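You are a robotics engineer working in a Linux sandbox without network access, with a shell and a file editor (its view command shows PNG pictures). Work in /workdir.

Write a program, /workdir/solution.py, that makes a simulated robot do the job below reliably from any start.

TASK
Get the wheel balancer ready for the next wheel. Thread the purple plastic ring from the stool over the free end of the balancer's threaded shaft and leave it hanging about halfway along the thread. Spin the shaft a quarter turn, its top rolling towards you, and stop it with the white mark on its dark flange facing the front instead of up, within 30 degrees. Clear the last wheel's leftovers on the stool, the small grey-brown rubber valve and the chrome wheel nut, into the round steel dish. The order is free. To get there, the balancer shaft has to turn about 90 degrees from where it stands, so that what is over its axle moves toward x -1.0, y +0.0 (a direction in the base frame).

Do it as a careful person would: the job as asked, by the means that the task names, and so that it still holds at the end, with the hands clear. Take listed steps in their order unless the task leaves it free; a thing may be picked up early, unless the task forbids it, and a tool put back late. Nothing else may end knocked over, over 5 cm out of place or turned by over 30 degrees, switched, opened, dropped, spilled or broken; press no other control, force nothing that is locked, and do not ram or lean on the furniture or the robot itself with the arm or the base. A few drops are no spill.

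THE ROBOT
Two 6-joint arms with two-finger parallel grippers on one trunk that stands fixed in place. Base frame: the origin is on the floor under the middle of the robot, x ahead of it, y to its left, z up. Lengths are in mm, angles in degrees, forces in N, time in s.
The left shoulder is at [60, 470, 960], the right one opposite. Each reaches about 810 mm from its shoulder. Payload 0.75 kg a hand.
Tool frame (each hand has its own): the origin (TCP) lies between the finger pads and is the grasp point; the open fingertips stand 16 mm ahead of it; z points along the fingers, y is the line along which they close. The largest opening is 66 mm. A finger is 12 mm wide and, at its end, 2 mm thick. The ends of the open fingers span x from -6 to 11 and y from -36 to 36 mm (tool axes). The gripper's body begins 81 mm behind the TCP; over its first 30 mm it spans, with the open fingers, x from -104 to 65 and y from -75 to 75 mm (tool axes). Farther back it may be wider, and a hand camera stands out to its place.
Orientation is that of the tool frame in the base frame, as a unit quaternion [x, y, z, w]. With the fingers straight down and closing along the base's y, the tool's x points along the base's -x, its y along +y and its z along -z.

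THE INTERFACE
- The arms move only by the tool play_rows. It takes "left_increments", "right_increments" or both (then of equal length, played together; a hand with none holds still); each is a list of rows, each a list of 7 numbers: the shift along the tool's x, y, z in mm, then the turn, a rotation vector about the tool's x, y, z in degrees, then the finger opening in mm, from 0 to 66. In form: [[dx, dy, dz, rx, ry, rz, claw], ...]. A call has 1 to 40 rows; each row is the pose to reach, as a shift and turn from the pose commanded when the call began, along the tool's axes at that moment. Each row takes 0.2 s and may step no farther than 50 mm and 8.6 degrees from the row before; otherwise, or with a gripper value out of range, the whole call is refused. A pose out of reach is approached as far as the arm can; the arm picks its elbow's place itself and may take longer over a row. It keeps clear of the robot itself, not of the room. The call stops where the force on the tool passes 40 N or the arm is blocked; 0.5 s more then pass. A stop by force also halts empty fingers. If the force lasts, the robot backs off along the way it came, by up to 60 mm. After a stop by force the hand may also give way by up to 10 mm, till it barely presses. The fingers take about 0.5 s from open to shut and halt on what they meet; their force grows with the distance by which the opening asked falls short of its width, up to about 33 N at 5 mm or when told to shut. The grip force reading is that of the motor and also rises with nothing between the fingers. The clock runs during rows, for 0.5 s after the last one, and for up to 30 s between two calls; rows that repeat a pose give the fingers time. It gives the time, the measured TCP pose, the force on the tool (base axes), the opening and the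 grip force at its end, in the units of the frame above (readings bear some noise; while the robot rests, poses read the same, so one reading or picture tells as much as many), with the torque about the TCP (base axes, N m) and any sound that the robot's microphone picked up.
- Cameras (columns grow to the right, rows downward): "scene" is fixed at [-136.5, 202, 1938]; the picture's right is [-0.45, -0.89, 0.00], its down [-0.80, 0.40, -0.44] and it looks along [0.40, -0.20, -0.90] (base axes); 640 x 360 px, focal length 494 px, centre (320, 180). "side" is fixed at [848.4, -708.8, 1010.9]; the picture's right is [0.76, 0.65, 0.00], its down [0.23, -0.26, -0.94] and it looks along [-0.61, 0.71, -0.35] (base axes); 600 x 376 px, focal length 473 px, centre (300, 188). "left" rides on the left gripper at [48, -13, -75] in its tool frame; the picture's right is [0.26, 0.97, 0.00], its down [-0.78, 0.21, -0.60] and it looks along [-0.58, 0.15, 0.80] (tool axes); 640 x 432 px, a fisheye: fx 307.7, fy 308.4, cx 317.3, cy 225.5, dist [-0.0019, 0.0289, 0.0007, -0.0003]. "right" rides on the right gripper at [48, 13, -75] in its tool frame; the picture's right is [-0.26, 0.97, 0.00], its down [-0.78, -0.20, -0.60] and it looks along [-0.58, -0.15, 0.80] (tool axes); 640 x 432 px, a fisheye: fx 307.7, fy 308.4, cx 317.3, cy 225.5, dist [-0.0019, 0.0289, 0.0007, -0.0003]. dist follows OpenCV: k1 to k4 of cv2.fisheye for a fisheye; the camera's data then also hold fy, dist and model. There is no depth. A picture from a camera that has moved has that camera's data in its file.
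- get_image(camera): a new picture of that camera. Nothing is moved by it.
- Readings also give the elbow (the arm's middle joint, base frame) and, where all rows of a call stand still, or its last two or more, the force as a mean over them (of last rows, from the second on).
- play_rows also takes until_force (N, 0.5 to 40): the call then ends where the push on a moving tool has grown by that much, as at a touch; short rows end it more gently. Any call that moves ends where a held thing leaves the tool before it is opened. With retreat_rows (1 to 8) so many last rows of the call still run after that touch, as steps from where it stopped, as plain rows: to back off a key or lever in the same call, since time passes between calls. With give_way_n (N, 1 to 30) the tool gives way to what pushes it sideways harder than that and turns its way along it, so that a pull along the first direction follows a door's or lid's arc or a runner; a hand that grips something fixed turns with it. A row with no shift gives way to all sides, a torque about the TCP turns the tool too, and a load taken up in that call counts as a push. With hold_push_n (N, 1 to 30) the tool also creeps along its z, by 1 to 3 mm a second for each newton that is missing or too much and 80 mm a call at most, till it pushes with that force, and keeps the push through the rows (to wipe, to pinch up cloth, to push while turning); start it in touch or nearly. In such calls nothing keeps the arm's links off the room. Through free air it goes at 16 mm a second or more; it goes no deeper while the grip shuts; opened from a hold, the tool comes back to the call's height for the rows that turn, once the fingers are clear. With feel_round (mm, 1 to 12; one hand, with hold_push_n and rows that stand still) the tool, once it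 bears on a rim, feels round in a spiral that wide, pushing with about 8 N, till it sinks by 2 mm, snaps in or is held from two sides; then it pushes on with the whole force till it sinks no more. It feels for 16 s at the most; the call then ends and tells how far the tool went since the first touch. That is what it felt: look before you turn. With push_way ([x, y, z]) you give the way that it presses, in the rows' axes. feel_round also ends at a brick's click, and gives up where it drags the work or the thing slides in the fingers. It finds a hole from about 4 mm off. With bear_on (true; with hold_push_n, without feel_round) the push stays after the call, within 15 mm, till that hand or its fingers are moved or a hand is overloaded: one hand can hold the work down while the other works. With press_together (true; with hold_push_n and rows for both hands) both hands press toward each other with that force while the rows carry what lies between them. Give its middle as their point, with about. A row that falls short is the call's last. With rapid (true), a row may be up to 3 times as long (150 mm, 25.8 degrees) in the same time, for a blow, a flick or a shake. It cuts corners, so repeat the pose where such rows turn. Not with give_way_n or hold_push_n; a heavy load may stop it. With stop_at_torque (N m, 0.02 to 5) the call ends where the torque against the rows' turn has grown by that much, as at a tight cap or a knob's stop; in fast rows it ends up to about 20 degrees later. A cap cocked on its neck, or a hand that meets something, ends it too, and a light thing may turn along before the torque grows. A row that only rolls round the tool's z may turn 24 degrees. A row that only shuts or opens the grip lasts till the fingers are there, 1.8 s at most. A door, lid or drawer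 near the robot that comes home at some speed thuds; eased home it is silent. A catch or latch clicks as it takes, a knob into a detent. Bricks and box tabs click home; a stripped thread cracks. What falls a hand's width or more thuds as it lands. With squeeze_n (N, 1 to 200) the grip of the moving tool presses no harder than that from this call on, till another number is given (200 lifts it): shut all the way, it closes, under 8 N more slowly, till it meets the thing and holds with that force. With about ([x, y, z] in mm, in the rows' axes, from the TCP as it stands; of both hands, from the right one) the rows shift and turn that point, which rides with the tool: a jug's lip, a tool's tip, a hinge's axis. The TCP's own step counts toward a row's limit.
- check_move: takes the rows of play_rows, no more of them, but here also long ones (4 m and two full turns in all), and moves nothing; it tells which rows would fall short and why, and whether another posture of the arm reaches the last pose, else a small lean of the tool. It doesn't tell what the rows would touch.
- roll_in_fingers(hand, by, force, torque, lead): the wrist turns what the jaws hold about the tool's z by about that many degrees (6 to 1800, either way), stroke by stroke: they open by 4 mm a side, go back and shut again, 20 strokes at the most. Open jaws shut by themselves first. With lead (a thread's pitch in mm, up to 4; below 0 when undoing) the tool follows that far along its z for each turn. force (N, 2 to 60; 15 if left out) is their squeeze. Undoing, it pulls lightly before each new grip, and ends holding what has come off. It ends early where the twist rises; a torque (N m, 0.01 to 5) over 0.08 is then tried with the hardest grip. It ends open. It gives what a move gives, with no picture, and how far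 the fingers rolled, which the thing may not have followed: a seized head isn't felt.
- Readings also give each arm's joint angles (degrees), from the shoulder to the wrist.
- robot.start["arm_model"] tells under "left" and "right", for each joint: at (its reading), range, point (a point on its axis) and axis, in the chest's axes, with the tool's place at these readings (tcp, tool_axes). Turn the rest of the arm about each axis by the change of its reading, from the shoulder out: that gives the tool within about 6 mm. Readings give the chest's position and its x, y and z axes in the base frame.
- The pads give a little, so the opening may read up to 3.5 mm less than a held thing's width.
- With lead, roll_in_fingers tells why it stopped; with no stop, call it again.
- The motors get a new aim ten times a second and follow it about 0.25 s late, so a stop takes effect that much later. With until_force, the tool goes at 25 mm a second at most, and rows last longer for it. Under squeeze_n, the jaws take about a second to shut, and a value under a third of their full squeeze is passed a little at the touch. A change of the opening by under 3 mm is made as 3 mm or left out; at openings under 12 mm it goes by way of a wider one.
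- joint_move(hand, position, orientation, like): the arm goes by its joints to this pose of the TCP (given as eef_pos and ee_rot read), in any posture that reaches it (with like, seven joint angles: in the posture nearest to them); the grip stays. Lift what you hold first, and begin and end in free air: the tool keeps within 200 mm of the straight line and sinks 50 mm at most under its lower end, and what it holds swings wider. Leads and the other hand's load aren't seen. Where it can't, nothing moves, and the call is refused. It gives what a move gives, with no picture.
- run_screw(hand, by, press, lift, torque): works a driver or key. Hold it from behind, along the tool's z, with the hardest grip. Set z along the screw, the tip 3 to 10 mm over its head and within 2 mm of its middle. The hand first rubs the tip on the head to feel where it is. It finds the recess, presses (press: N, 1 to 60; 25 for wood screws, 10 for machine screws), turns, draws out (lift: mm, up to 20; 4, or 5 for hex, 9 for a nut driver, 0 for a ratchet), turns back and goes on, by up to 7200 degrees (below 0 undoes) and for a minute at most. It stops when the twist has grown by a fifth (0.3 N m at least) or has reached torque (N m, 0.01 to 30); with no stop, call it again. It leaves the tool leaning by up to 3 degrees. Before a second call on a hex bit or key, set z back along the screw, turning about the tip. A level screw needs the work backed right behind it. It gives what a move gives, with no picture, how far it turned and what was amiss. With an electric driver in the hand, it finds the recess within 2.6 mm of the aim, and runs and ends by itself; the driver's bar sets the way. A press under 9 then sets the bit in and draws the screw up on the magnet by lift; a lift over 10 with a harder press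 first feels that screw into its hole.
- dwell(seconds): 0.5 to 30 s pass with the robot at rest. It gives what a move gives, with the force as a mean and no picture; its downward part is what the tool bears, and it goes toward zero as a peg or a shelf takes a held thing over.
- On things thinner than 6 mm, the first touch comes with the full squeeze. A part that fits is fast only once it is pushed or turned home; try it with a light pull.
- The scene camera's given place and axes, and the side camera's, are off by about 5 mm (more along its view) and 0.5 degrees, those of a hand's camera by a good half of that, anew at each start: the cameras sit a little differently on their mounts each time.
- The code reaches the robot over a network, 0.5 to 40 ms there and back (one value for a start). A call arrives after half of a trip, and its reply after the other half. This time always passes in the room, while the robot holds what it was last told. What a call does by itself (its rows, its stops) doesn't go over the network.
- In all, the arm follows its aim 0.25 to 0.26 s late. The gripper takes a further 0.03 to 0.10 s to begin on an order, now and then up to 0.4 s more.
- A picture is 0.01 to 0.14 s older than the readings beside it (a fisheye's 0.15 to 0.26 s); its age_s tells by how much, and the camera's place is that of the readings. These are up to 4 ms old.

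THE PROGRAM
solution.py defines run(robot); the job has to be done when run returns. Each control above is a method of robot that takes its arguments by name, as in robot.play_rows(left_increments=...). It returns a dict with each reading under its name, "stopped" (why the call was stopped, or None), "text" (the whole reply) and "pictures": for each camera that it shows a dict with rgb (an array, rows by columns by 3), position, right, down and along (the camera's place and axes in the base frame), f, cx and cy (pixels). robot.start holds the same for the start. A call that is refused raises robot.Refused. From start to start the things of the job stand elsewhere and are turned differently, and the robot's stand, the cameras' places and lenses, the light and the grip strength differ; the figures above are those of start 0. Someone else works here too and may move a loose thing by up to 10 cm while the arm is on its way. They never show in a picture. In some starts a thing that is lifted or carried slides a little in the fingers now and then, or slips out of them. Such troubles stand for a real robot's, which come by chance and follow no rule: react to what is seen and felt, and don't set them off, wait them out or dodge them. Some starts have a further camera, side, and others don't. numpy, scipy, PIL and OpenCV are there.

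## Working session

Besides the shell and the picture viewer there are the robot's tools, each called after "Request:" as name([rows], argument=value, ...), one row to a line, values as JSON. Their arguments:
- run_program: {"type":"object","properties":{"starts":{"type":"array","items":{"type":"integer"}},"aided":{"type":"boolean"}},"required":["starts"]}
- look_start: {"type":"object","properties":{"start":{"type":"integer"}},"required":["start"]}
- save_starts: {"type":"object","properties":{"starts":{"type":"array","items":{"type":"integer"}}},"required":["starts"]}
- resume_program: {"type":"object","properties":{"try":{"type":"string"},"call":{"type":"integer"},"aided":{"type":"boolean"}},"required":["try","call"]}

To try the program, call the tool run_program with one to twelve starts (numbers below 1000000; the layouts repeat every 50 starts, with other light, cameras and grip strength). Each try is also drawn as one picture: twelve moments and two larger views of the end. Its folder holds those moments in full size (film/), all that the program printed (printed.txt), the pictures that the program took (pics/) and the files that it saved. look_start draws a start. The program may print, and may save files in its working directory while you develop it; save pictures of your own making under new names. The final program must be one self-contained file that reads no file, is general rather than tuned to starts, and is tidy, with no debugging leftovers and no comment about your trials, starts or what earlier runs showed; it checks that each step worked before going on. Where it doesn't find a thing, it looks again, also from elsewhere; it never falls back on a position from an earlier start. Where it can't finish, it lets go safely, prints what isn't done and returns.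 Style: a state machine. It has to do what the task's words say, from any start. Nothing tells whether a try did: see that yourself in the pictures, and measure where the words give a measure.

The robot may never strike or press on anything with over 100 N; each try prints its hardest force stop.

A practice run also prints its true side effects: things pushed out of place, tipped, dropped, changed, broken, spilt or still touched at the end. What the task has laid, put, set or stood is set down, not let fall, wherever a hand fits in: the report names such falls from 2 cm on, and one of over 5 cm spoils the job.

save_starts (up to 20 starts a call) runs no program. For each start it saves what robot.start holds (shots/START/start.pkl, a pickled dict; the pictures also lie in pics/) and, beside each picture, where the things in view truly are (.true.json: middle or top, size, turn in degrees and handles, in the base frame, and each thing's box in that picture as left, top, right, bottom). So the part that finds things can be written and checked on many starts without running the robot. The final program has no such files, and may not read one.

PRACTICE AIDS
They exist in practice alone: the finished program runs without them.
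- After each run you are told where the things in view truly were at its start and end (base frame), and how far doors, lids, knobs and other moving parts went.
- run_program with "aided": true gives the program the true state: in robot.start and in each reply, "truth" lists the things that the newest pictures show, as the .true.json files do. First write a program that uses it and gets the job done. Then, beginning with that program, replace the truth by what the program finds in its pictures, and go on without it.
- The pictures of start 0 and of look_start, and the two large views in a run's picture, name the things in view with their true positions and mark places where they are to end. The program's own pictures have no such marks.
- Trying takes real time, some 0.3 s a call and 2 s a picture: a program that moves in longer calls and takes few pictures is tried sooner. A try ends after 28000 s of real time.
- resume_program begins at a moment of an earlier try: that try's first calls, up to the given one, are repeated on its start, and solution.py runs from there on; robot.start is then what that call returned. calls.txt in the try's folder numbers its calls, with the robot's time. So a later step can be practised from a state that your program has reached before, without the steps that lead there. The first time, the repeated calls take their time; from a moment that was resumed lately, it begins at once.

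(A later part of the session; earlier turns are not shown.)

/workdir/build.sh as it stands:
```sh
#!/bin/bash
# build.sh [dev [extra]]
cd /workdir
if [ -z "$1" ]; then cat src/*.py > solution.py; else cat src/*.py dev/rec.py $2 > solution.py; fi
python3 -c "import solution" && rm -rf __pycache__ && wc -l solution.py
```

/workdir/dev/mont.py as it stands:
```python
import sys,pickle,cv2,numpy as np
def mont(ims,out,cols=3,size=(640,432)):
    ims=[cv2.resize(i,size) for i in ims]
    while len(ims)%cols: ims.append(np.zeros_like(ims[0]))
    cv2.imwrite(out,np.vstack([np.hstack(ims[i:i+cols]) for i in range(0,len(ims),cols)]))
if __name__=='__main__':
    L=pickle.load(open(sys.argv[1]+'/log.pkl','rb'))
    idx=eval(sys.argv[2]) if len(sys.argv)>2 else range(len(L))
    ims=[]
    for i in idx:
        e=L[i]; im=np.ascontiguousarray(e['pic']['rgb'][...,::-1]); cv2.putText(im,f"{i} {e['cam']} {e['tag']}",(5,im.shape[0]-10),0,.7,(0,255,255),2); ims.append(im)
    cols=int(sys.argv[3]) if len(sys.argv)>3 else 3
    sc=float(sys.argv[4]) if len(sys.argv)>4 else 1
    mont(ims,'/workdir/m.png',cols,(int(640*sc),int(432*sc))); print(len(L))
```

```bash
cd /workdir && grep -n -E "LOOK|find_|plan_" runs/016_start13/log.txt | cut -c1-190 | sed -n 22,90p; ./build.sh dev
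```

```text
35:26 LOOK right survey_stool wheel nut  {' nut': ([388.0, -377.0, 645.0], 90)}
36:      find_stool [ 339. -335.  635.]  0.0s
37:      find_dish [ 391.4 -270.6  635. ]  0.1s
38:      find_ring Ring(centre=([ 249. , -278.6,  623.1]), normal=([0., 0., 1.]), quality=(0.9807692307692307)) tool [ -0.   -8.7 318.4] n [  8.7  24.3 -50.8] 0.4s
39:      find_valve Sighting(centre=([ 330.2, -385. ,  635. ]), score=0.502195417881012, axis=([-0., -1.,  0.]))  0.8s
40:      find_standing_nut Sighting(centre=([ 490.6, -375.2,  635. ]), score=0.2268843650817871, axis=None)  0.1s
41:      find_lying_nut Sighting(centre=([ 247.2, -203.4,  635. ]), score=0.015824751928448677, axis=([0.8, 0.6, 0. ]))  0.3s
42:29 LOOK right survey_stool wheel nut  {' nut': ([388.0, -377.0, 645.0], 90)}
43:      find_stool [ 378.8 -307.8  635. ]  0.0s
44:      find_dish [ 431.2 -241.   635. ]  0.1s
45:      find_ring Ring(centre=([ 279. , -254.9,  642.2]), normal=([-0.,  0.,  1.]), quality=(0.9769230769230769)) tool [-36.8  24.4 261.7] n [  4.2  -4.2 -56.7] 0.3s
46:      find_valve Sighting(centre=([ 364.9, -365.6,  635. ]), score=0.6000577807426453, axis=([ 0.1, -1. ,  0. ]))  0.8s
47:      find_standing_nut Sighting(centre=([ 483.6, -417.2,  635. ]), score=0.2890491485595703, axis=None)  0.1s
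48:      find_lying_nut Sighting(centre=([ 418.4, -388.8,  635. ]), score=0.18832582235336304, axis=([0.9, 0.5, 0. ]))  0.3s
49:      plan_grasp [ 420.1 -387.8  655. ] y [-28.5  49.4   0. ] z [  0.   0. -57.] 0.0s
52:33 LOOK right pick wheel nut 80.0 {' nut': ([388.0, -377.0, 645.0], 90)}
53:      find_standing_nut Sighting(centre=([ 465.5, -396.8,  635. ]), score=0.22424793243408203, axis=None)  0.1s
54:      find_lying_nut Sighting(centre=([ 388.8, -379.2,  635. ]), score=0.18228527903556824, axis=([0.8, 0.6, 0. ]))  0.2s
55:      find_dish [ 399.2 -249.4  635. ]  0.1s
56:      find_valve Sighting(centre=([ 351.4, -346.7,  635. ]), score=0.6647841334342957, axis=([1. , 0.3, 0. ]))  0.7s
57:      plan_grasp [ 390.4 -378.1  655. ] y [-33.5  46.1   0. ] z [  0.   0. -57.] 0.0s
59:35 LOOK right pick wheel nut 80.0 {' nut': ([388.0, -377.0, 645.0], 90)}
60:      find_standing_nut Sighting(centre=([ 341. , -352.8,  635. ]), score=0.2276301383972168, axis=None)  0.1s
61:      find_lying_nut Sighting(centre=([ 389.9, -377.2,  635. ]), score=0.16263547539710999, axis=([0.8, 0.6, 0. ]))  0.2s
62:      find_dish None  0.1s
63:      find_valve Sighting(centre=([ 339.8, -361.1,  635. ]), score=0.6410792469978333, axis=([-0., -1.,  0.]))  0.7s
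64:      plan_grasp [ 391.5 -376.1  655. ] y [-33.5  46.1   0. ] z [  0.   0. -57.] 0.0s
66:37 LOOK right pick wheel nut 40.0 {' nut': ([388.0, -377.0, 645.0], 90)}
67:      find_standing_nut Sighting(centre=([ 340.7, -351.5,  635. ]), score=0.28606128692626953, axis=None)  0.1s
68:      find_lying_nut Sighting(centre=([ 388.3, -373.2,  635. ]), score=0.18145954608917236, axis=([0.8, 0.6, 0. ]))  0.2s
69:      plan_grasp [ 389.9 -372.1  655. ] y [-33.5  46.1   0. ] z [  0.   0. -57.] 0.0s
71:39 LOOK right pick wheel nut 40.0 {' nut': ([388.0, -377.0, 645.0], 90)}
72:      find_standing_nut Sighting(centre=([ 340.5, -350.9,  635. ]), score=0.23108243942260742, axis=None)  0.1s
73:      find_lying_nut Sighting(centre=([ 388.9, -373.2,  635. ]), score=0.17726533114910126, axis=([0.8, 0.6, 0. ]))  0.2s
74:      plan_grasp [ 390.5 -372.1  655. ] y [-33.5  46.1   0. ] z [  0.   0. -57.] 0.0s
78:      plan_set_down [ 391.9 -256.5  671. ] y [-47.4  31.7  -0.1] z [  0.2  -0.  -57. ] 0.1s
80:44 LOOK right set_down wheel nut  {' nut': ([390.0, -265.0, 710.0], 90)}
81:      find_dish [ 405.3 -236.2  635. ]  0.1s
82:      plan_set_down [ 397.9 -249.3  671. ] y [-47.4  31.7  -0.1] z [  0.2  -0.  -57. ] 0.0s
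90:54 LOOK right survey_stool wheel nut  {' nut': ([395.0, -257.0, 659.0], 90)}
91:      find_stool [ 379.5 -307.1  635. ]  0.0s
92:      find_dish [ 431.9 -241.5  635. ]  0.1s
93:      find_ring Ring(centre=([ 279.8, -254.3,  641.8]), normal=([ 0., -0.,  1.]), quality=(0.9653846153846154)) tool [-29.2   6.6 267.4] n [  3.   -4.6 -56.7] 0.3s
94:      find_valve Sighting(centre=([ 365.1, -365.3,  635. ]), score=0.6014788746833801, axis=([ 0.1, -1. ,  0. ]))  0.8s
95:      find_standing_nut Sighting(centre=([ 469.3, -444.5,  635. ]), score=0.2426767349243164, axis=None)  0.1s
96:      find_lying_nut Sighting(centre=([ 253.7, -433.8,  635. ]), score=0.01883988082408905, axis=([-0.7,  0.7,  0. ]))  0.3s
97:      plan_grasp [ 364.9 -363.4  654. ] y [-56.7  -6.    0. ] z [  0.   0. -57.] 0.0s
100:58 LOOK right pick valve 80.0 {'alve': ([340.0, -356.0, 644.0], 0)}
101:      find_valve Sighting(centre=([ 341.1, -352.5,  635. ]), score=0.06968225538730621, axis=([0., 1., 0.]))  0.7s
105:65 LOOK right survey_stool valve  {'alve': ([340.0, -356.0, 644.0], 0)}
106:      find_stool [ 357.6 -325.2  635. ]  0.0s
107:      find_dish [ 407.6 -254.8  635. ]  0.1s
108:      find_ring Ring(centre=([ 263.5, -268.8,  627.2]), normal=([0., 0., 1.]), quality=(0.9538461538461539)) tool [ 29.4  19.8 260.1] n [ 14.9   8.5 -54.4] 0.4s
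109:      find_valve Sighting(centre=([ 346.4, -375.8,  635. ]), score=0.5934183597564697, axis=([-0., -1.,  0.]))  0.8s
110:      find_standing_nut Sighting(centre=([ 512.9, -347.6,  635. ]), score=0.32843494415283203, axis=None)  0.1s
111:      find_lying_nut Sighting(centre=([ 510.5, -261.7,  635. ]), score=0.037570178508758545, axis=([-0.3,  1. ,  0. ]))  0.3s
112:      plan_grasp [ 346.4 -373.8  654. ] y [-57.  -0.   0.] z [  0.   0. -57.] 0.0s
115:69 LOOK right pick valve 80.0 {'alve': ([340.0, -356.0, 644.0], 0)}
116:      find_valve Sighting(centre=([ 339.9, -357. ,  635. ]), score=0.6203598380088806, axis=([-0., -1.,  0.]))  0.7s
117:      find_dish [ 398.7 -239.6  635. ]  0.1s
118:      plan_grasp [ 339.9 -355.   654. ] y [-57.  -0.   0.] z [  0.   0. -57.] 0.0s
120:71 LOOK right pick valve 29.0 {'alve': ([340.0, -356.0, 644.0], 0)}
121:      find_valve Sighting(centre=([ 339.1, -351.3,  635. ]), score=0.6346601843833923, axis=([ 0.1, -1. ,  0. ]))  0.7s
122:      plan_grasp [ 339.1 -349.3  654. ] y [-57.  -0.   0.] z [  0.   0. -57.] 0.0s
131:83 LOOK right survey_stool valve  {'alve': ([343.0, -353.0, 644.0], 0)}
132:      find_stool [ 370.7 -328.3  635. ]  0.0s
133:      find_dish [ 423.1 -260.3  635. ]  0.1s
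134:      find_ring None  0.0s
135:      find_valve Sighting(centre=([ 362.1, -379.6,  635. ]), score=0.5082024335861206, axis=([ 0.1, -1. ,  0. ]))  0.8s
1604 solution.py
```

Request:
run_program(starts=[57,62,63,64,65,66,71,72,73,74])

```text
start 57: the program crashed; ended at 386 s after 304 calls; force stops 0; side effects: hub ring purple on the floor; picture: runs/017_start57/film.png
truly, at the start (base frame, mm): purple hub ring middle [289.0, -303.0, 640.0], turned 76.0 degrees; balancer shaft thread top [420.0, 140.0, 718.0], turned 0.0 degrees; balancer shaft middle [420.0, 284.0, 700.0], turned to 0.0 degrees (shut 0.0, open 360.0); perished snap-in valve middle [375.0, -332.0, 644.0], turned -159.0 degrees; top dish top [470.0, -201.0, 649.0], turned 113.0 degrees; chrome wheel nut middle [471.0, -359.0, 650.0], turned 112.0 degrees; steel parts dish middle [470.0, -201.0, 660.0], turned 113.0 degrees
truly, at the end (base frame, mm): purple hub ring middle [932.0, 179.0, 12.0], turned 2.0 degrees; balancer shaft thread top [420.0, 140.0, 718.0], turned 0.0 degrees; balancer shaft middle [420.0, 284.0, 700.0], turned to 94.4 degrees (shut 0.0, open 360.0); perished snap-in valve middle [480.0, -220.0, 658.0], turned -159.0 degrees; top dish top [470.0, -201.0, 649.0], turned 113.0 degrees; chrome wheel nut middle [471.0, -359.0, 650.0], turned 112.0 degrees; steel parts dish middle [470.0, -201.0, 660.0], turned 113.0 degrees; workshop stool middle [400.0, -250.0, 318.0], turned -90.0 degrees; balancer hood middle [716.0, 251.0, 844.0], turned to 72.0 degrees (shut 0.0, open 72.0); distance gauge arm middle [458.0, 592.0, 802.0], slid to -0.0 (shut 0.0, open 190.0)
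truly, parts that move: balancer shaft turns from 0 (shut) to 360 (open) degrees: 0 at the start, 0 to 94.4 on the way, 94.4 at the end; balancer hood turns from 0 (shut) to 72 (open) degrees: 72 at the start, 72 to 72 on the way, 72 at the end; distance gauge arm slides from 0 (shut) to 190 (open) mm: -0 at the start, -0 to -0 on the way, -0 at the end
Setback in LINE_UP: the ring is not seen in the left hand
Setback in SURVEY_STOOL: the ring is not in sight
Setback in SURVEY_STOOL: the ring is not in sight
Setback in SURVEY_STOOL: the ring is not in sight
Setback in SURVEY_STOOL: the ring is not in sight
Setback in SURVEY_STOOL: the ring is not in sight
Setback in SURVEY_STOOL: the ring is not in sight
Setback in SURVEY_STOOL: the ring is not in sight
Setback in SURVEY_STOOL: the ring is not in sight
Setback in SURVEY_STOOL: the ring is not in sight
Setback in SURVEY_STOOL: the ring is not in sight
Setback in SURVEY_STOOL: the ring is not in sight
Traceback (most recent call last):
  File "solution.py", line 1604, in run
    _job.run(); _say('mounts',_job.left.mount.shift,_job.right.mount.shift)
    ~~~~~~~~^^
  File "solution.py", line 1130, in run
    state = getattr(self, state.value)()
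  File "solution.py", line 1366, in pick
    position, axes = plan_grasp(room, arm, kind)
                     ~~~~~~~~~~^^^^^^^^^^^^^^^^^
  File "solution.py", line 1593, in g
    t=_time.process_time(); r=f(*a,**k); x=''
                              ~^^^^^^^^
  File "solution.py", line 1008, in plan_grasp
    sighting = room.on_seat[kind]
               ~~~~~~~~~~~~^^^^^^
KeyError: Kind(name='wheel nut', radius=11.0, height=30.0, spread=(-5, 5), opening=44.0, tip_height=4.0, least_width=12.0)

start 62: the program ran to its end; ended at 209 s after 132 calls; force stops 0; side effects: none; picture: runs/017_start62/film.png
truly, at the start (base frame, mm): purple hub ring middle [415.0, -151.0, 640.0], turned 100.0 degrees; balancer shaft thread top [520.0, 240.0, 718.0], turned 0.0 degrees; balancer shaft middle [520.0, 384.0, 700.0], turned to 0.0 degrees (shut 0.0, open 360.0); perished snap-in valve middle [428.0, -234.0, 644.0], turned 108.0 degrees; top dish top [570.0, -105.0, 649.0], turned -83.0 degrees; chrome wheel nut middle [590.0, -202.0, 650.0], turned 25.0 degrees; steel parts dish middle [570.0, -105.0, 660.0], turned -83.0 degrees; balancer hood middle [816.0, 351.0, 844.0], turned to 72.0 degrees (shut 0.0, open 72.0)
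truly, at the end (base frame, mm): purple hub ring middle [516.0, 241.0, 686.0], turned 0.0 degrees; balancer shaft thread top [520.0, 240.0, 718.0], turned 0.0 degrees; balancer shaft middle [520.0, 384.0, 700.0], turned to 89.8 degrees (shut 0.0, open 360.0); perished snap-in valve middle [586.0, -90.0, 658.0], turned 86.0 degrees; top dish top [570.0, -105.0, 649.0], turned -83.0 degrees; chrome wheel nut middle [555.0, -111.0, 664.0], turned 5.0 degrees
truly, parts that move: balancer shaft turns from 0 (shut) to 360 (open) degrees: 0 at the start, 0 to 89.8 on the way, 89.8 at the end; balancer hood turns from 0 (shut) to 72 (open) degrees: 72 at the start, 72 to 72 on the way, 72 at the end; distance gauge arm slides from 0 (shut) to 190 (open) mm: -0 at the start, -0 to -0 on the way, -0 at the end

start 63: the program ran to its end; ended at 221 s after 141 calls; force stops 0; side effects: none; picture: runs/017_start63/film.png
truly, at the start (base frame, mm): purple hub ring middle [261.0, -246.0, 640.0], turned -32.0 degrees; balancer shaft thread top [370.0, 90.0, 718.0], turned 0.0 degrees; balancer shaft middle [370.0, 234.0, 700.0], turned to 0.0 degrees (shut 0.0, open 360.0); perished snap-in valve middle [340.0, -356.0, 644.0], turned -179.0 degrees; top dish top [409.0, -238.0, 649.0], turned -77.0 degrees; chrome wheel nut middle [440.0, -371.0, 650.0], turned 22.0 degrees; steel parts dish middle [409.0, -238.0, 660.0], turned -77.0 degrees; workshop stool middle [350.0, -300.0, 318.0], turned -90.0 degrees
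truly, at the end (base frame, mm): purple hub ring middle [372.0, 95.0, 686.0], turned 4.0 degrees; balancer shaft thread top [370.0, 90.0, 718.0], turned 0.0 degrees; balancer shaft middle [370.0, 234.0, 700.0], turned to 93.8 degrees (shut 0.0, open 360.0); perished snap-in valve middle [418.0, -254.0, 658.0], turned -163.0 degrees; top dish top [409.0, -238.0, 649.0], turned -77.0 degrees; chrome wheel nut middle [384.0, -239.0, 664.0], turned -9.0 degrees; steel parts dish middle [409.0, -238.0, 660.0], turned -77.0 degrees; balancer hood middle [666.0, 201.0, 844.0], turned to 72.0 degrees (shut 0.0, open 72.0); distance gauge arm middle [408.0, 542.0, 802.0], slid to -0.0 (shut 0.0, open 190.0); workshop stool middle [350.0, -300.0, 318.0], turned -90.0 degrees
truly, parts that move: balancer shaft turns from 0 (shut) to 360 (open) degrees: 0 at the start, 0 to 93.8 on the way, 93.8 at the end; balancer hood turns from 0 (shut) to 72 (open) degrees: 72 at the start, 72 to 72 on the way, 72 at the end; distance gauge arm slides from 0 (shut) to 190 (open) mm: -0 at the start, -0 to -0 on the way, -0 at the end

start 64: the program ran to its end; ended at 225 s after 143 calls; force stops 0; side effects: none; picture: runs/017_start64/film.png
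truly, at the start (base frame, mm): purple hub ring middle [283.0, -281.0, 640.0], turned 64.0 degrees; balancer shaft thread top [420.0, 140.0, 718.0], turned 0.0 degrees; balancer shaft middle [420.0, 284.0, 700.0], turned to 0.0 degrees (shut 0.0, open 360.0); perished snap-in valve middle [373.0, -371.0, 644.0], turned 25.0 degrees; top dish top [463.0, -183.0, 649.0], turned 94.0 degrees; chrome wheel nut middle [353.0, -284.0, 650.0], turned 69.0 degrees; steel parts dish middle [463.0, -183.0, 660.0], turned 94.0 degrees; balancer hood middle [716.0, 251.0, 844.0], turned to 72.0 degrees (shut 0.0, open 72.0); workshop stool middle [400.0, -250.0, 318.0], turned -90.0 degrees
truly, at the end (base frame, mm): purple hub ring middle [423.0, 129.0, 686.0], turned -2.0 degrees; balancer shaft thread top [420.0, 140.0, 718.0], turned 0.0 degrees; balancer shaft middle [420.0, 284.0, 700.0], turned to 86.2 degrees (shut 0.0, open 360.0); perished snap-in valve middle [460.0, -202.0, 657.0], turned 18.0 degrees; top dish top [463.0, -183.0, 649.0], turned 94.0 degrees; chrome wheel nut middle [473.0, -176.0, 664.0], turned 73.0 degrees; steel parts dish middle [463.0, -183.0, 660.0], turned 94.0 degrees; balancer hood middle [716.0, 251.0, 844.0], turned to 72.0 degrees (shut 0.0, open 72.0); workshop stool middle [400.0, -250.0, 318.0], turned -90.0 degrees
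truly, parts that move: balancer shaft turns from 0 (shut) to 360 (open) degrees: 0 at the start, 0 to 86.2 on the way, 86.2 at the end; balancer hood turns from 0 (shut) to 72 (open) degrees: 72 at the start, 72 to 72 on the way, 72 at the end; distance gauge arm slides from 0 (shut) to 190 (open) mm: -0 at the start, -0 to -0 on the way, -0 at the end

start 65: the program ran to its end; ended at 215 s after 136 calls; force stops 0; side effects: none; picture: runs/017_start65/film.png
truly, at the start (base frame, mm): purple hub ring middle [300.0, -175.0, 640.0], turned -84.0 degrees; balancer shaft thread top [420.0, 140.0, 718.0], turned 0.0 degrees; balancer shaft middle [420.0, 284.0, 700.0], turned to 0.0 degrees (shut 0.0, open 360.0); perished snap-in valve middle [381.0, -341.0, 644.0], turned 130.0 degrees; top dish top [460.0, -232.0, 649.0], turned 89.0 degrees; chrome wheel nut middle [295.0, -291.0, 650.0], turned -85.0 degrees; steel parts dish middle [460.0, -232.0, 660.0], turned 89.0 degrees; balancer hood middle [716.0, 251.0, 844.0], turned to 72.0 degrees (shut 0.0, open 72.0); workshop stool middle [400.0, -250.0, 318.0], turned -90.0 degrees
truly, at the end (base frame, mm): purple hub ring middle [424.0, 140.0, 686.0], turned 2.0 degrees; balancer shaft thread top [420.0, 140.0, 718.0], turned 0.0 degrees; balancer shaft middle [420.0, 284.0, 700.0], turned to 93.0 degrees (shut 0.0, open 360.0); perished snap-in valve middle [472.0, -226.0, 658.0], turned 125.0 degrees; top dish top [460.0, -232.0, 649.0], turned 89.0 degrees; chrome wheel nut middle [440.0, -231.0, 664.0], turned -85.0 degrees; steel parts dish middle [460.0, -232.0, 660.0], turned 89.0 degrees; balancer hood middle [716.0, 251.0, 844.0], turned to 72.0 degrees (shut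 0.0, open 72.0); distance gauge arm middle [457.0, 592.0, 802.0], slid to -0.0 (shut 0.0, open 190.0); workshop stool middle [400.0, -250.0, 318.0], turned -90.0 degrees
truly, parts that move: balancer shaft turns from 0 (shut) to 360 (open) degrees: 0 at the start, 0 to 93 on the way, 93 at the end; balancer hood turns from 0 (shut) to 72 (open) degrees: 72 at the start, 72 to 72 on the way, 72 at the end; distance gauge arm slides from 0 (shut) to 190 (open) mm: -0 at the start, -0 to -0 on the way, -0 at the end

start 66: the program ran to its end; ended at 261 s after 166 calls; force stops 1, the hardest at 47 N; side effects: none; picture: runs/017_start66/film.png
truly, at the start (base frame, mm): purple hub ring middle [330.0, -113.0, 640.0], turned -167.0 degrees; balancer shaft thread top [420.0, 190.0, 718.0], turned 0.0 degrees; balancer shaft middle [420.0, 334.0, 700.0], turned to 0.0 degrees (shut 0.0, open 360.0); perished snap-in valve middle [418.0, -319.0, 644.0], turned -79.0 degrees; top dish top [476.0, -155.0, 649.0], turned 86.0 degrees; chrome wheel nut middle [349.0, -204.0, 650.0], turned -53.0 degrees; steel parts dish middle [476.0, -155.0, 660.0], turned 86.0 degrees; balancer hood middle [716.0, 301.0, 844.0], turned to 72.0 degrees (shut 0.0, open 72.0); workshop stool middle [400.0, -200.0, 318.0], turned -90.0 degrees
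truly, at the end (base frame, mm): purple hub ring middle [424.0, 195.0, 688.0], turned -178.0 degrees; balancer shaft thread top [420.0, 190.0, 718.0], turned 0.0 degrees; balancer shaft middle [420.0, 334.0, 700.0], turned to 77.7 degrees (shut 0.0, open 360.0); perished snap-in valve middle [490.0, -147.0, 658.0], turned -58.0 degrees; top dish top [476.0, -155.0, 649.0], turned 86.0 degrees; chrome wheel nut middle [460.0, -178.0, 664.0], turned -32.0 degrees; steel parts dish middle [476.0, -155.0, 660.0], turned 86.0 degrees; balancer hood middle [716.0, 301.0, 844.0], turned to 72.0 degrees (shut 0.0, open 72.0)
truly, parts that move: balancer shaft turns from 0 (shut) to 360 (open) degrees: 0 at the start, -25.5 to 77.7 on the way, 77.7 at the end; balancer hood turns from 0 (shut) to 72 (open) degrees: 72 at the start, 72 to 72 on the way, 72 at the end; distance gauge arm slides from 0 (shut) to 190 (open) mm: -0 at the start, -0 to -0 on the way, -0 at the end
Setback in TURN_SHAFT: stopped in row 1 (left hand): the force on the tool passed its limit at 47 N (the readings are from after the stop); the commanded pose is now the measured one

start 71: the program ran to its end; ended at 211 s after 136 calls; force stops 0; side effects: none; picture: runs/017_start71/film.png
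truly, at the start (base frame, mm): purple hub ring middle [282.0, -192.0, 640.0], turned 87.0 degrees; balancer shaft thread top [420.0, 190.0, 718.0], turned 0.0 degrees; balancer shaft middle [420.0, 334.0, 700.0], turned to 0.0 degrees (shut 0.0, open 360.0); perished snap-in valve middle [467.0, -287.0, 644.0], turned -164.0 degrees; top dish top [403.0, -121.0, 649.0], turned 167.0 degrees; chrome wheel nut middle [281.0, -264.0, 650.0], turned -74.0 degrees; steel parts dish middle [403.0, -121.0, 660.0], turned 167.0 degrees; balancer hood middle [716.0, 301.0, 844.0], turned to 72.0 degrees (shut 0.0, open 72.0); workshop stool middle [400.0, -200.0, 318.0], turned -90.0 degrees
truly, at the end (base frame, mm): purple hub ring middle [422.0, 176.0, 686.0], turned 2.0 degrees; balancer shaft thread top [420.0, 190.0, 718.0], turned 0.0 degrees; balancer shaft middle [420.0, 334.0, 700.0], turned to 91.3 degrees (shut 0.0, open 360.0); perished snap-in valve middle [394.0, -106.0, 658.0], turned -143.0 degrees; top dish top [403.0, -121.0, 649.0], turned 167.0 degrees; chrome wheel nut middle [423.0, -125.0, 664.0], turned -149.0 degrees; steel parts dish middle [403.0, -121.0, 660.0], turned 167.0 degrees; balancer hood middle [716.0, 301.0, 844.0], turned to 72.0 degrees (shut 0.0, open 72.0)
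truly, parts that move: balancer shaft turns from 0 (shut) to 360 (open) degrees: 0 at the start, 0 to 91.3 on the way, 91.3 at the end; balancer hood turns from 0 (shut) to 72 (open) degrees: 72 at the start, 72 to 72 on the way, 72 at the end; distance gauge arm slides from 0 (shut) to 190 (open) mm: -0 at the start, -0 to -0 on the way, -0 at the end

start 72: the program ran to its end; ended at 220 s after 144 calls; force stops 0; side effects: none; picture: runs/017_start72/film.png
truly, at the start (base frame, mm): purple hub ring middle [325.0, -106.0, 640.0], turned -11.0 degrees; balancer shaft thread top [420.0, 190.0, 718.0], turned 0.0 degrees; balancer shaft middle [420.0, 334.0, 700.0], turned to 0.0 degrees (shut 0.0, open 360.0); perished snap-in valve middle [346.0, -248.0, 644.0], turned -18.0 degrees; top dish top [476.0, -187.0, 649.0], turned 161.0 degrees; chrome wheel nut middle [448.0, -301.0, 650.0], turned 36.0 degrees; steel parts dish middle [476.0, -187.0, 660.0], turned 161.0 degrees; balancer hood middle [716.0, 301.0, 844.0], turned to 72.0 degrees (shut 0.0, open 72.0); workshop stool middle [400.0, -200.0, 318.0], turned -90.0 degrees
truly, at the end (base frame, mm): purple hub ring middle [422.0, 196.0, 687.0], turned 0.0 degrees; balancer shaft thread top [420.0, 190.0, 718.0], turned 0.0 degrees; balancer shaft middle [420.0, 334.0, 700.0], turned to 91.7 degrees (shut 0.0, open 360.0); perished snap-in valve middle [488.0, -177.0, 658.0], turned -37.0 degrees; top dish top [476.0, -187.0, 649.0], turned 161.0 degrees; chrome wheel nut middle [456.0, -208.0, 664.0], turned 67.0 degrees; steel parts dish middle [476.0, -187.0, 660.0], turned 161.0 degrees; balancer hood middle [716.0, 301.0, 844.0], turned to 72.0 degrees (shut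 0.0, open 72.0)
truly, parts that move: balancer shaft turns from 0 (shut) to 360 (open) degrees: 0 at the start, -0.2 to 91.7 on the way, 91.7 at the end; balancer hood turns from 0 (shut) to 72 (open) degrees: 72 at the start, 72 to 72 on the way, 72 at the end; distance gauge arm slides from 0 (shut) to 190 (open) mm: -0 at the start, -0 to -0 on the way, -0 at the end

start 73: the program ran to its end; ended at 227 s after 145 calls; force stops 0; side effects: none; picture: runs/017_start73/film.png
truly, at the start (base frame, mm): purple hub ring middle [304.0, -163.0, 640.0], turned -156.0 degrees; balancer shaft thread top [420.0, 190.0, 718.0], turned 0.0 degrees; balancer shaft middle [420.0, 334.0, 700.0], turned to 0.0 degrees (shut 0.0, open 360.0); perished snap-in valve middle [338.0, -230.0, 644.0], turned -91.0 degrees; top dish top [464.0, -144.0, 649.0], turned 1.0 degrees; chrome wheel nut middle [499.0, -295.0, 650.0], turned 132.0 degrees; steel parts dish middle [464.0, -144.0, 660.0], turned 1.0 degrees; balancer hood middle [716.0, 301.0, 844.0], turned to 72.0 degrees (shut 0.0, open 72.0)
truly, at the end (base frame, mm): purple hub ring middle [420.0, 197.0, 687.0], turned 178.0 degrees; balancer shaft thread top [420.0, 190.0, 718.0], turned 0.0 degrees; balancer shaft middle [420.0, 334.0, 700.0], turned to 92.6 degrees (shut 0.0, open 360.0); perished snap-in valve middle [478.0, -147.0, 658.0], turned -89.0 degrees; top dish top [464.0, -144.0, 649.0], turned 1.0 degrees; chrome wheel nut middle [455.0, -165.0, 664.0], turned 136.0 degrees; steel parts dish middle [464.0, -144.0, 660.0], turned 1.0 degrees; balancer hood middle [716.0, 301.0, 844.0], turned to 72.0 degrees (shut 0.0, open 72.0)
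truly, parts that move: balancer shaft turns from 0 (shut) to 360 (open) degrees: 0 at the start, 0 to 92.6 on the way, 92.6 at the end; balancer hood turns from 0 (shut) to 72 (open) degrees: 72 at the start, 72 to 72 on the way, 72 at the end; distance gauge arm slides from 0 (shut) to 190 (open) mm: -0 at the start, -0 to -0 on the way, -0 at the end; wheel balancer main switch turns from 0 (shut) to 90 (open) degrees: 90 at the start, 90 to 90 on the way, 90 at the end
Setback in PICK: the wheel nut is no longer where it was seen

start 74: the program ran to its end; ended at 253 s after 165 calls; force stops 1, the hardest at 48 N; side effects: none; picture: runs/017_start74/film.png
truly, at the start (base frame, mm): purple hub ring middle [305.0, -185.0, 640.0], turned 94.0 degrees; balancer shaft thread top [420.0, 140.0, 718.0], turned 0.0 degrees; balancer shaft middle [420.0, 284.0, 700.0], turned to 0.0 degrees (shut 0.0, open 360.0); perished snap-in valve middle [306.0, -281.0, 644.0], turned 52.0 degrees; top dish top [473.0, -225.0, 649.0], turned -93.0 degrees; chrome wheel nut middle [300.0, -347.0, 650.0], turned 146.0 degrees; steel parts dish middle [473.0, -225.0, 660.0], turned -93.0 degrees; workshop stool middle [400.0, -250.0, 318.0], turned -90.0 degrees; balancer hood middle [716.0, 251.0, 844.0], turned to 72.0 degrees (shut 0.0, open 72.0)
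truly, at the end (base frame, mm): purple hub ring middle [422.0, 141.0, 687.0], turned -178.0 degrees; balancer shaft thread top [420.0, 140.0, 718.0], turned 0.0 degrees; balancer shaft middle [420.0, 284.0, 700.0], turned to 84.9 degrees (shut 0.0, open 360.0); perished snap-in valve middle [458.0, -217.0, 658.0], turned 70.0 degrees; top dish top [473.0, -225.0, 649.0], turned -93.0 degrees; chrome wheel nut middle [495.0, -221.0, 664.0], turned 119.0 degrees; steel parts dish middle [473.0, -225.0, 660.0], turned -93.0 degrees; balancer hood middle [716.0, 251.0, 844.0], turned to 72.0 degrees (shut 0.0, open 72.0); workshop stool middle [400.0, -250.0, 318.0], turned -90.0 degrees
truly, parts that move: balancer shaft turns from 0 (shut) to 360 (open) degrees: 0 at the start, -15.1 to 84.9 on the way, 84.9 at the end; balancer hood turns from 0 (shut) to 72 (open) degrees: 72 at the start, 72 to 72 on the way, 72 at the end; distance gauge arm slides from 0 (shut) to 190 (open) mm: -0 at the start, -0 to -0 on the way, -0 at the end
Setback in TURN_SHAFT: stopped in row 1 (left hand): the force on the tool passed its limit at 48 N (the readings are from after the stop); the commanded pose is now the measured one
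Setback in TURN_SHAFT: the thread is not where it was seen
```

```bash
cd /workdir && awk '/hand_over/{f=1} f' runs/017_start57/log.txt | head -62 | cut -c1-230; for s in 66 74; do echo == $s; awk '/turn_shaft/{f=1} f' runs/017_start$s/log.txt | head -36 | cut -c1-200; done
```

```text
44 LOOK right hand_over ring  {}
      find_ring Ring(centre=([ 290. , -305.2,  705.4]), normal=([0., 0., 1.]), quality=(0.9692307692307692)) tool [-6.  30.2 11.4] n [ -1.2  -0.1 -57. ] 0.4s
      plan_hand_over ((([ 390. , -179.6,  759.6]), ([[-1. , -0. ,  0. ],       [ 0. ,  0.8,  0.6],       [-0. ,  0.6, -0.8]])), (([ 398.2, -120.8,  794.1]), ([[-1. ,  0. ,  0. ],       [ 0. ,  0.6, -0.8],       [ 0. , -0.8, -0.6]]
45   r at [ 388.5 -178.7  758.7] err [-1.5  0.9 -0.9] F [-7. -3.  6.] w 0.0 j [ 27.  34. 117.  79.  35. -43.]
46 LOOK right hand_over ring  {}
      find_ring Ring(centre=([ 390.1, -159.2,  776.7]), normal=([ 0. , -0.5,  0.9]), quality=(0.7014570116318214)) tool [-1.8 26.5 -1.3] n [ -2.3   9.9 -56.1] 0.5s
47   l grip 50 -> 49.7 0.1 F [ 6. -9. -5.]
49   l at [391.4 -83.6 836.2] err [-0.7  1.3 -2.9] F [-11.  16.   5.] w 49.7 j [50. 48. 73. 62. 33.  5.]
50 LOOK left hand_over ring 60.0 {}
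      find_ring Ring(centre=([ 364. , -138.5,  754.1]), normal=([-0.2, -0.7,  0.7]), quality=(0.808445006760917)) tool [27.4 26.9 95. ] n [ 11.  -55.8   4.2] 0.4s
51   l at [365.7 -91.7 795.4] err [ 0.7  2.2 -3.2] F [-2.  4.  5.] w 49.7 j [54. 51. 74. 57. 29. -1.]
52 LOOK left hand_over ring 26.0 {}
      find_ring Ring(centre=([ 360.7, -153.1,  746.2]), normal=([-0.2, -0.7,  0.7]), quality=(0.9807692307692307)) tool [ 4.5 -9.7 78.2] n [ -0.1 -57.   -1.8] 0.4s
53   l at [ 361.7 -125.   770.3] err [-0.6  1.4 -1.5] F [-10.  18.   8.] w 49.7 j [56. 58. 64. 57. 28.  1.]
54 LOOK left hand_over ring 0.0 {}
      find_ring Ring(centre=([ 362.9, -156.6,  747.7]), normal=([-0.2, -0.7,  0.7]), quality=(0.9423076923076923)) tool [-1.7 -5.  38.5] n [ -0.6 -57.    1.6] 0.4s
55   l at [ 363.5 -131.3  773. ] err [-0.9 -1.5 -0.3] F [-14.  19.   8.] w 49.7 j [56. 59. 62. 55. 29.  3.]
56 LOOK left hand_over ring 0.0 {}
      find_ring Ring(centre=([ 362.3, -155.6,  749.3]), normal=([-0.2, -0.7,  0.7]), quality=(0.9230769230769231)) tool [ 1.7  0.4 33.9] n [ -0.  -57.    0.8] 0.4s
57   l at [ 362.  -127.4  767.6] err [-1.9  1.5 -7.3] F [ 10. -14.  -7.] w 49.7 j [56. 59. 62. 55. 29.  3.]
58 LOOK left hand_over ring 0.0 {}
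      find_ring Ring(centre=([ 362.6, -155.5,  748.4]), normal=([-0.2, -0.7,  0.7]), quality=(0.9615384615384616)) tool [-1.4 -5.4 33.6] n [  0.3 -57.    0.3] 0.4s
59   l at [ 363.6 -126.   767. ] err [-0.6  2.8 -7. ] F [ 6. -8. -8.] w 49.7 j [56. 59. 62. 55. 29.  4.]
60 LOOK left hand_over ring 0.0 {}
      find_ring Ring(centre=([ 362.7, -155.8,  748.3]), normal=([-0.2, -0.7,  0.7]), quality=(0.9653846153846154)) tool [-0.1 -7.4 34.4] n [  0.4 -57.   -0.3] 0.4s
61   l at [ 364.7 -128.   769.8] err [ 0.5  1.1 -4.1] F [-3.  2. -8.] w 49.7 j [56. 59. 62. 55. 29.  4.]
62 LOOK left hand_over ring 0.0 {}
      find_ring Ring(centre=([ 363. , -155.1,  748.2]), normal=([-0.2, -0.7,  0.7]), quality=(0.9115384615384615)) tool [ 1.5 -3.4 34.5] n [  0.7 -57.    0.3] 0.3s
63   l grip 0 -> 6.8 32.8 F [-2.  1. -0.]
64   r grip 26.0 -> 26.0 0.1 F [-2. -1.  1.]
65   r at [ 385.4 -216.8  801.9] err [-1.5 -0.4 -2.6] F [ 10.   5. -10.] w 26.0 j [ 21.  25. 121.  69.  39. -37.]
      plan_threading [[-0.8  0.   0.6] [ 0.   1.   0. ] [-0.6  0.  -0.8]]  0.0s
66   l at [401.  -12.6 826.4] err [-0.8 -0.8  1. ] F [ 10. -21.  -6.] w 6.2 j [ 65.  47.  68. -39.  55.  85.]
67   r grip 66.0 -> 66.0 0.0 F [ 10.   5. -10.]
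70 LOOK right line_up ring  {}
      find_shaft_end [424.8  12.3 704.4]  0.6s
      find_ring Ring(centre=([421.6,  -5.8, 799.1]), normal=([-0. , -1. ,  0.3]), quality=(0.8284336233184744)) tool [-104.5  -22.5   59.2] n [ 13.8  -3.1 -55.2] 0.4s
      plan_threading [[-0.8  0.   0.6] [ 0.   1.   0. ] [-0.6  0.  -0.8]]  0.0s
71   l at [401.5 -29.1 793.3] err [-1.  -0.5 -0.8] F [-9. 22.  4.] w 5.5 j [ 65.  54.  61. -39.  55.  85.]
72 LOOK right line_up ring  {}
      find_ring Ring(centre=([423.6, -24.4, 765.8]), normal=([-0.1, -0.9,  0.3]), quality=(0.7991085393072009)) tool [-66.5 -26.   61. ] n [ 10.9  -1.5 -55.9] 0.4s
73   l at [402.  -18.6 736.4] err [ 1.1 -0.2  2.1] F [ 1. -5.  4.] w 5.5 j [ 65.  59.  64. -43.  49.  92.]
74 LOOK right line_up ring  {}
      find_ring Ring(centre=([428.5,  -8.4, 707.7]), normal=([-0.1, -1. ,  0.2]), quality=(0.7038020162705624)) tool [-25.4 -29.  105.1] n [ 16.9   1.2 -54.4] 0.4s
75   l at [396.5 -11.3 735.4] err [ 0.1  0.7 -0.1] F [ 10. -21. -10.] w 5.5 j [ 65.  57.  68. -44.  48.  94.]
76 LOOK right line_up ring  {}
      find_ring Ring(centre=([419.8,  -5.6, 706.6]), normal=([-0.2, -1. ,  0.1]), quality=(0.656148754752243)) tool [-25.5 -20.  107.3] n [ 24.9   5.5 -51. ] 0.3s
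77   l at [399.9  -7.5 735.4] err [ 0.1 -0.1 -0.3] F [  8. -22. -10.] w 5.5 j [ 65.  57.  69. -44.  48.  94.]
78 LOOK right line_up ring  {}
      find_ring Ring(centre=([426.2,   1.8, 707.5]), normal=([-0.1, -1. ,  0.2]), quality=(0.7074676517719715)) tool [-30.4 -25.7 113.7] n [ 17.4  -2.4 -54.2] 0.4s
79   l at [396.5 -11.  735.1] err [-0.2  0.   0.4] F [-7. 19.  6.] w 0.0 j [ 65.  57.  68. -44.  48.  94.]
80 LOOK right line_up ring  {}
      find_ring None  0.5s
81 ['heard: thud, thud']
81   l grip 14.0 -> 14.1 0.1 F [-2.  5.  5.]
82   l at [383.3 -13.2 755. ] err [ 0.4 -2.1 -0.8] F [  9. -20. -10.] w 14.1 j [ 67.  54.  70. -44.  49.  94.]
83   l at [382.8 -14.5 804.2] err [-0.5 -1.3 -0.8] F [  9. -20.  -8.] w 14.1 j [ 67.  48.  71. -41.  52.  90.]
85   r at [ 387.3 -129.8  749.5] err [ 0.1 -0.6 -3.9] F [  8.   6. -13.] w 66.0 j [  29.   44.  116.  111.   49. -158.]
86   r at [ 387.2 -131.3  801.9] err [-0.1 -1.5 -3.1] F [ 10.   4. -12.] w 66.0 j [  29.   34.  119.  106.   47. -149.]
88   l grip 66.0 -> 66.0 0.0 F [ 8. -9. -3.]
91 LOOK left gauge_shaft ring  {}
      find_shaft Shaft(middle=([414. , 127.1, 699.5]), axis=([0.1, 1. , 0.1]), score=0.20724986493587494)  0.1s
== 66
17 LOOK left turn_shaft mark  {}
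      find_shaft Shaft(middle=([414. , 231.2, 694. ]), axis=([0., 1., 0.]), score=0.17206701636314392)  0.1s
18   l at [477.  364.3 822.1] err [-2.1  1.1 -1.2] F [-15.   3.   1.] w 65.9 j [15. 27. 99. -2. 54. 14.]
19   l at [494.1 363.2 775.8] err [15.   0.  19.3] F [ 2.  4. 19.] w 65.7 j [14. 33. 99. -2. 44. 16.]
20   l at [494.5 363.5 775. ] err [15.4  0.3 18.5] F [10.  4. 20.] w 65.7 j [14. 33. 99. -2. 44. 17.]
21   l at [494.3 363.6 774.9] err [15.2  0.4 18.4] F [18.  3. 24.] w 65.5 j [14. 33. 99. -2. 44. 17.]
22   l at [494.1 363.8 774.9] err [15.   0.6 18.4] F [21.  4. 27.] w 65.7 j [14. 33. 99. -2. 44. 18.]
23 STOP 37.5 stopped in row 1 (left hand): the force on the tool passed its limit at 47 N (the readings are from after the stop); the commanded pose is now the measured one
24   l grip 30.8 -> 30.9 0.1 F [ 3. -1. -0.]
25   l at [490.4 342.  807. ] err [-2.2  1.7  6. ] F [11. -5. -8.] w 30.9 j [17. 29. 99. -0. 48. 17.]
26   l at [490.1 342.1 807.1] err [-0.3  0.1  0.1] F [11. -4. -8.] w 30.9 j [17. 30. 99. -1. 48. 17.]
29   l grip 66.0 -> 65.7 0.0 F [ 1.  2. -0.]
32 LOOK left gauge_shaft mark  {}
      find_shaft Shaft(middle=([429.6, 204.6, 698.6]), axis=([0. , 1. , 0.1]), score=0.22259566187858582)  0.1s
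      find_mark -7.876049364582045  0.0s
      find_hanging_ring None  0.0s
34   l at [374.9 352.2 814.4] err [-17.9   6.3 -18.9] F [ 2. -2.  6.] w 65.7 j [ 20.  17. 120.   0.  48.  20.]
35 LOOK left turn_shaft mark  {}
      find_shaft Shaft(middle=([410.7, 184.7, 693.4]), axis=([0., 1., 0.]), score=0.08506618440151215)  0.1s
36   l at [465.  313.2 808.3] err [-14.1  -5.  -15. ] F [-14.   6.   2.] w 65.7 j [22. 31. 95. -2. 58. 19.]
37   l at [469.1 323.3 745.1] err [-10.    5.1 -11.4] F [-4.  2. 13.] w 65.5 j [20. 38. 97. -2. 47. 18.]
38   l at [476.9 319.9 753.7] err [-2.2  1.7 -2.8] F [ 2. -2. -7.] w 65.7 j [20. 38. 96. -2. 47. 19.]
39   l at [474.7 321.  755.1] err [-4.4  2.8 -1.4] F [-2.  2. -9.] w 65.7 j [20. 38. 96. -2. 48. 19.]
40   l at [478.5 318.7 755.9] err [-0.6  0.5 -0.6] F [-2.  1. -6.] w 65.7 j [21. 37. 96. -2. 47. 19.]
41   l grip 0 -> 22.1 13.2 F [ 4.  8. -1.]
43   l at [359.8 332.  751.8] err [-6.8  1.2 -4.7] F [8. 3. 8.] w 22.3 j [ 26.  25. 124.  -3.  33.  25.]
44   l grip 66.0 -> 65.9 0.1 F [ 4. -0.  4.]
45   l at [354.  327.9 842.9] err [-1.8  0.1  3.7] F [ 1. -1. -9.] w 65.9 j [ 27.  10. 122.  -2.  50.  24.]
46   l grip 66.0 -> 65.9 0.1 F [ 2. -1. -8.]
49 LOOK left gauge_shaft mark  {}
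      find_shaft Shaft(middle=([429.6, 205.5, 698.7]), axis=([0. , 1. , 0.1]), score=0.2216338813304901)  0.1s
      find_mark 81.88733853924688  0.0s
      find_hanging_ring None  0.0s
50   r grip 66.0 -> 65.9 0.1 F [10.  3. -2.]
51 LOOK right survey_stool ring  {}
54 LOOK right survey_stool ring  {}
== 74
17 LOOK left turn_shaft mark  {}
      find_shaft Shaft(middle=([420.4, 179.1, 694.3]), axis=([-0.,  1.,  0.]), score=0.16091439127922058)  0.1s
18   l at [476.4 312.8 820.4] err [-2.4  0.3 -2.3] F [-14.   4.   2.] w 65.9 j [21. 30. 95. -0. 56. 22.]
19   l at [494.1 313.7 774.6] err [15.3  1.2 18.6] F [ 1.  3. 18.] w 65.9 j [20. 35. 95. -0. 46. 23.]
20   l at [494.3 313.6 774. ] err [15.5  1.1 18. ] F [ 3.  3. 20.] w 65.9 j [20. 36. 95. -1. 46. 24.]
21   l at [494.2 313.7 773.8] err [15.4  1.2 17.8] F [ 5.  5. 21.] w 65.9 j [20. 36. 95. -1. 46. 25.]
22   l at [493.8 313.8 773.8] err [15.   1.3 17.8] F [20.  4. 25.] w 65.9 j [20. 36. 95. -1. 46. 26.]
23 STOP 35.4 stopped in row 1 (left hand): the force on the tool passed its limit at 48 N (the readings are from after the stop); the commanded pose is now the measured one
24   l grip 25.7 -> 26.1 0.2 F [ 6. -2. -0.]
25   l at [482.8 298.2 801.9] err [-10.    4.7   0.7] F [14. -5. -7.] w 26.1 j [22. 32. 96.  1. 50. 24.]
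26   l at [477.2 301.  809.8] err [-5.6  2.8  4.8] F [ 9. -4. -8.] w 26.1 j [22. 31. 96.  0. 52. 24.]
29   l grip 66.0 -> 65.9 0.1 F [-0. -0.  1.]
32 LOOK left gauge_shaft mark  {}
      find_shaft Shaft(middle=([432.6, 159.3, 698.1]), axis=([-0.,  1.,  0.]), score=0.21989747881889343)  0.1s
      find_mark -12.969007543522693  0.0s
      find_hanging_ring None  0.0s
34   l at [377.6 300.8 812.7] err [-14.9   8.5 -20. ] F [ 3. -2.  6.] w 65.9 j [ 28.  20. 114.  -0.  50.  28.]
35 LOOK left turn_shaft mark  {}
      find_shaft None  0.1s
37   l grip 66.0 -> 65.9 0.0 F [  0.   1. -10.]
40 LOOK left gauge_shaft mark  {}
      find_shaft Shaft(middle=([431.6, 159.5, 697.6]), axis=([-0.,  1.,  0.]), score=0.21842524409294128)  0.1s
      find_mark None  0.0s
43 LOOK left gauge_shaft mark  {}
      find_shaft Shaft(middle=([435.1, 151.6, 707. ]), axis=([-0.,  1.,  0.]), score=0.22380796074867249)  0.1s
      find_mark 1.03662744856409  0.0s
      find_hanging_ring None  0.0s
45   l at [383.7 297.6 818.2] err [ -8.8   5.3 -14.5] F [ 2. -1.  6.] w 65.9 j [ 28.  20. 113.   0.  50.  28.]
46 LOOK left turn_shaft mark  {}
      find_shaft Shaft(middle=([420.8, 146.2, 694.3]), axis=([-0.,  1.,  0.]), score=0.116511769592762)  0.1s
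47   l at [470.7 282.8 811.2] err [ -8.1   3.3 -11.5] F [-15.   6.   0.] w 65.9 j [25. 33. 91. -1. 59. 26.]
48   l at [472.6 283.4 743.6] err [ -6.2   3.9 -12.4] F [ 2. -1.  5.] w 65.9 j [24. 41. 92. -0. 49. 25.]
49   l at [471.5 270.6 749.2] err [-7.3 -8.9 -6.8] F [-2.  2. -8.] w 65.9 j [26. 40. 92. -1. 49. 26.]
50   l at [476.2 280.9 754.3] err [-2.6  1.4 -1.7] F [ 5. -3. -9.] w 65.9 j [25. 39. 92. -1. 49. 26.]
51   l at [479.2 279.3 755.2] err [ 0.4 -0.2 -0.8] F [ 4. -1. -7.] w 65.9 j [25. 40. 92. -0. 49. 25.]
52   l grip 0 -> 22.2 14.3 F [-6.  4. -2.]
```

```bash
cd /workdir && python3 dev/ds.py '017_start57' 'hand_over|line_up' 5 0.6; cp m.png m2.png; python3 dev/ds.py '017_start66,017_start74,017_start65' 'turn_shaft' 3 1
```

```text
15
6
```

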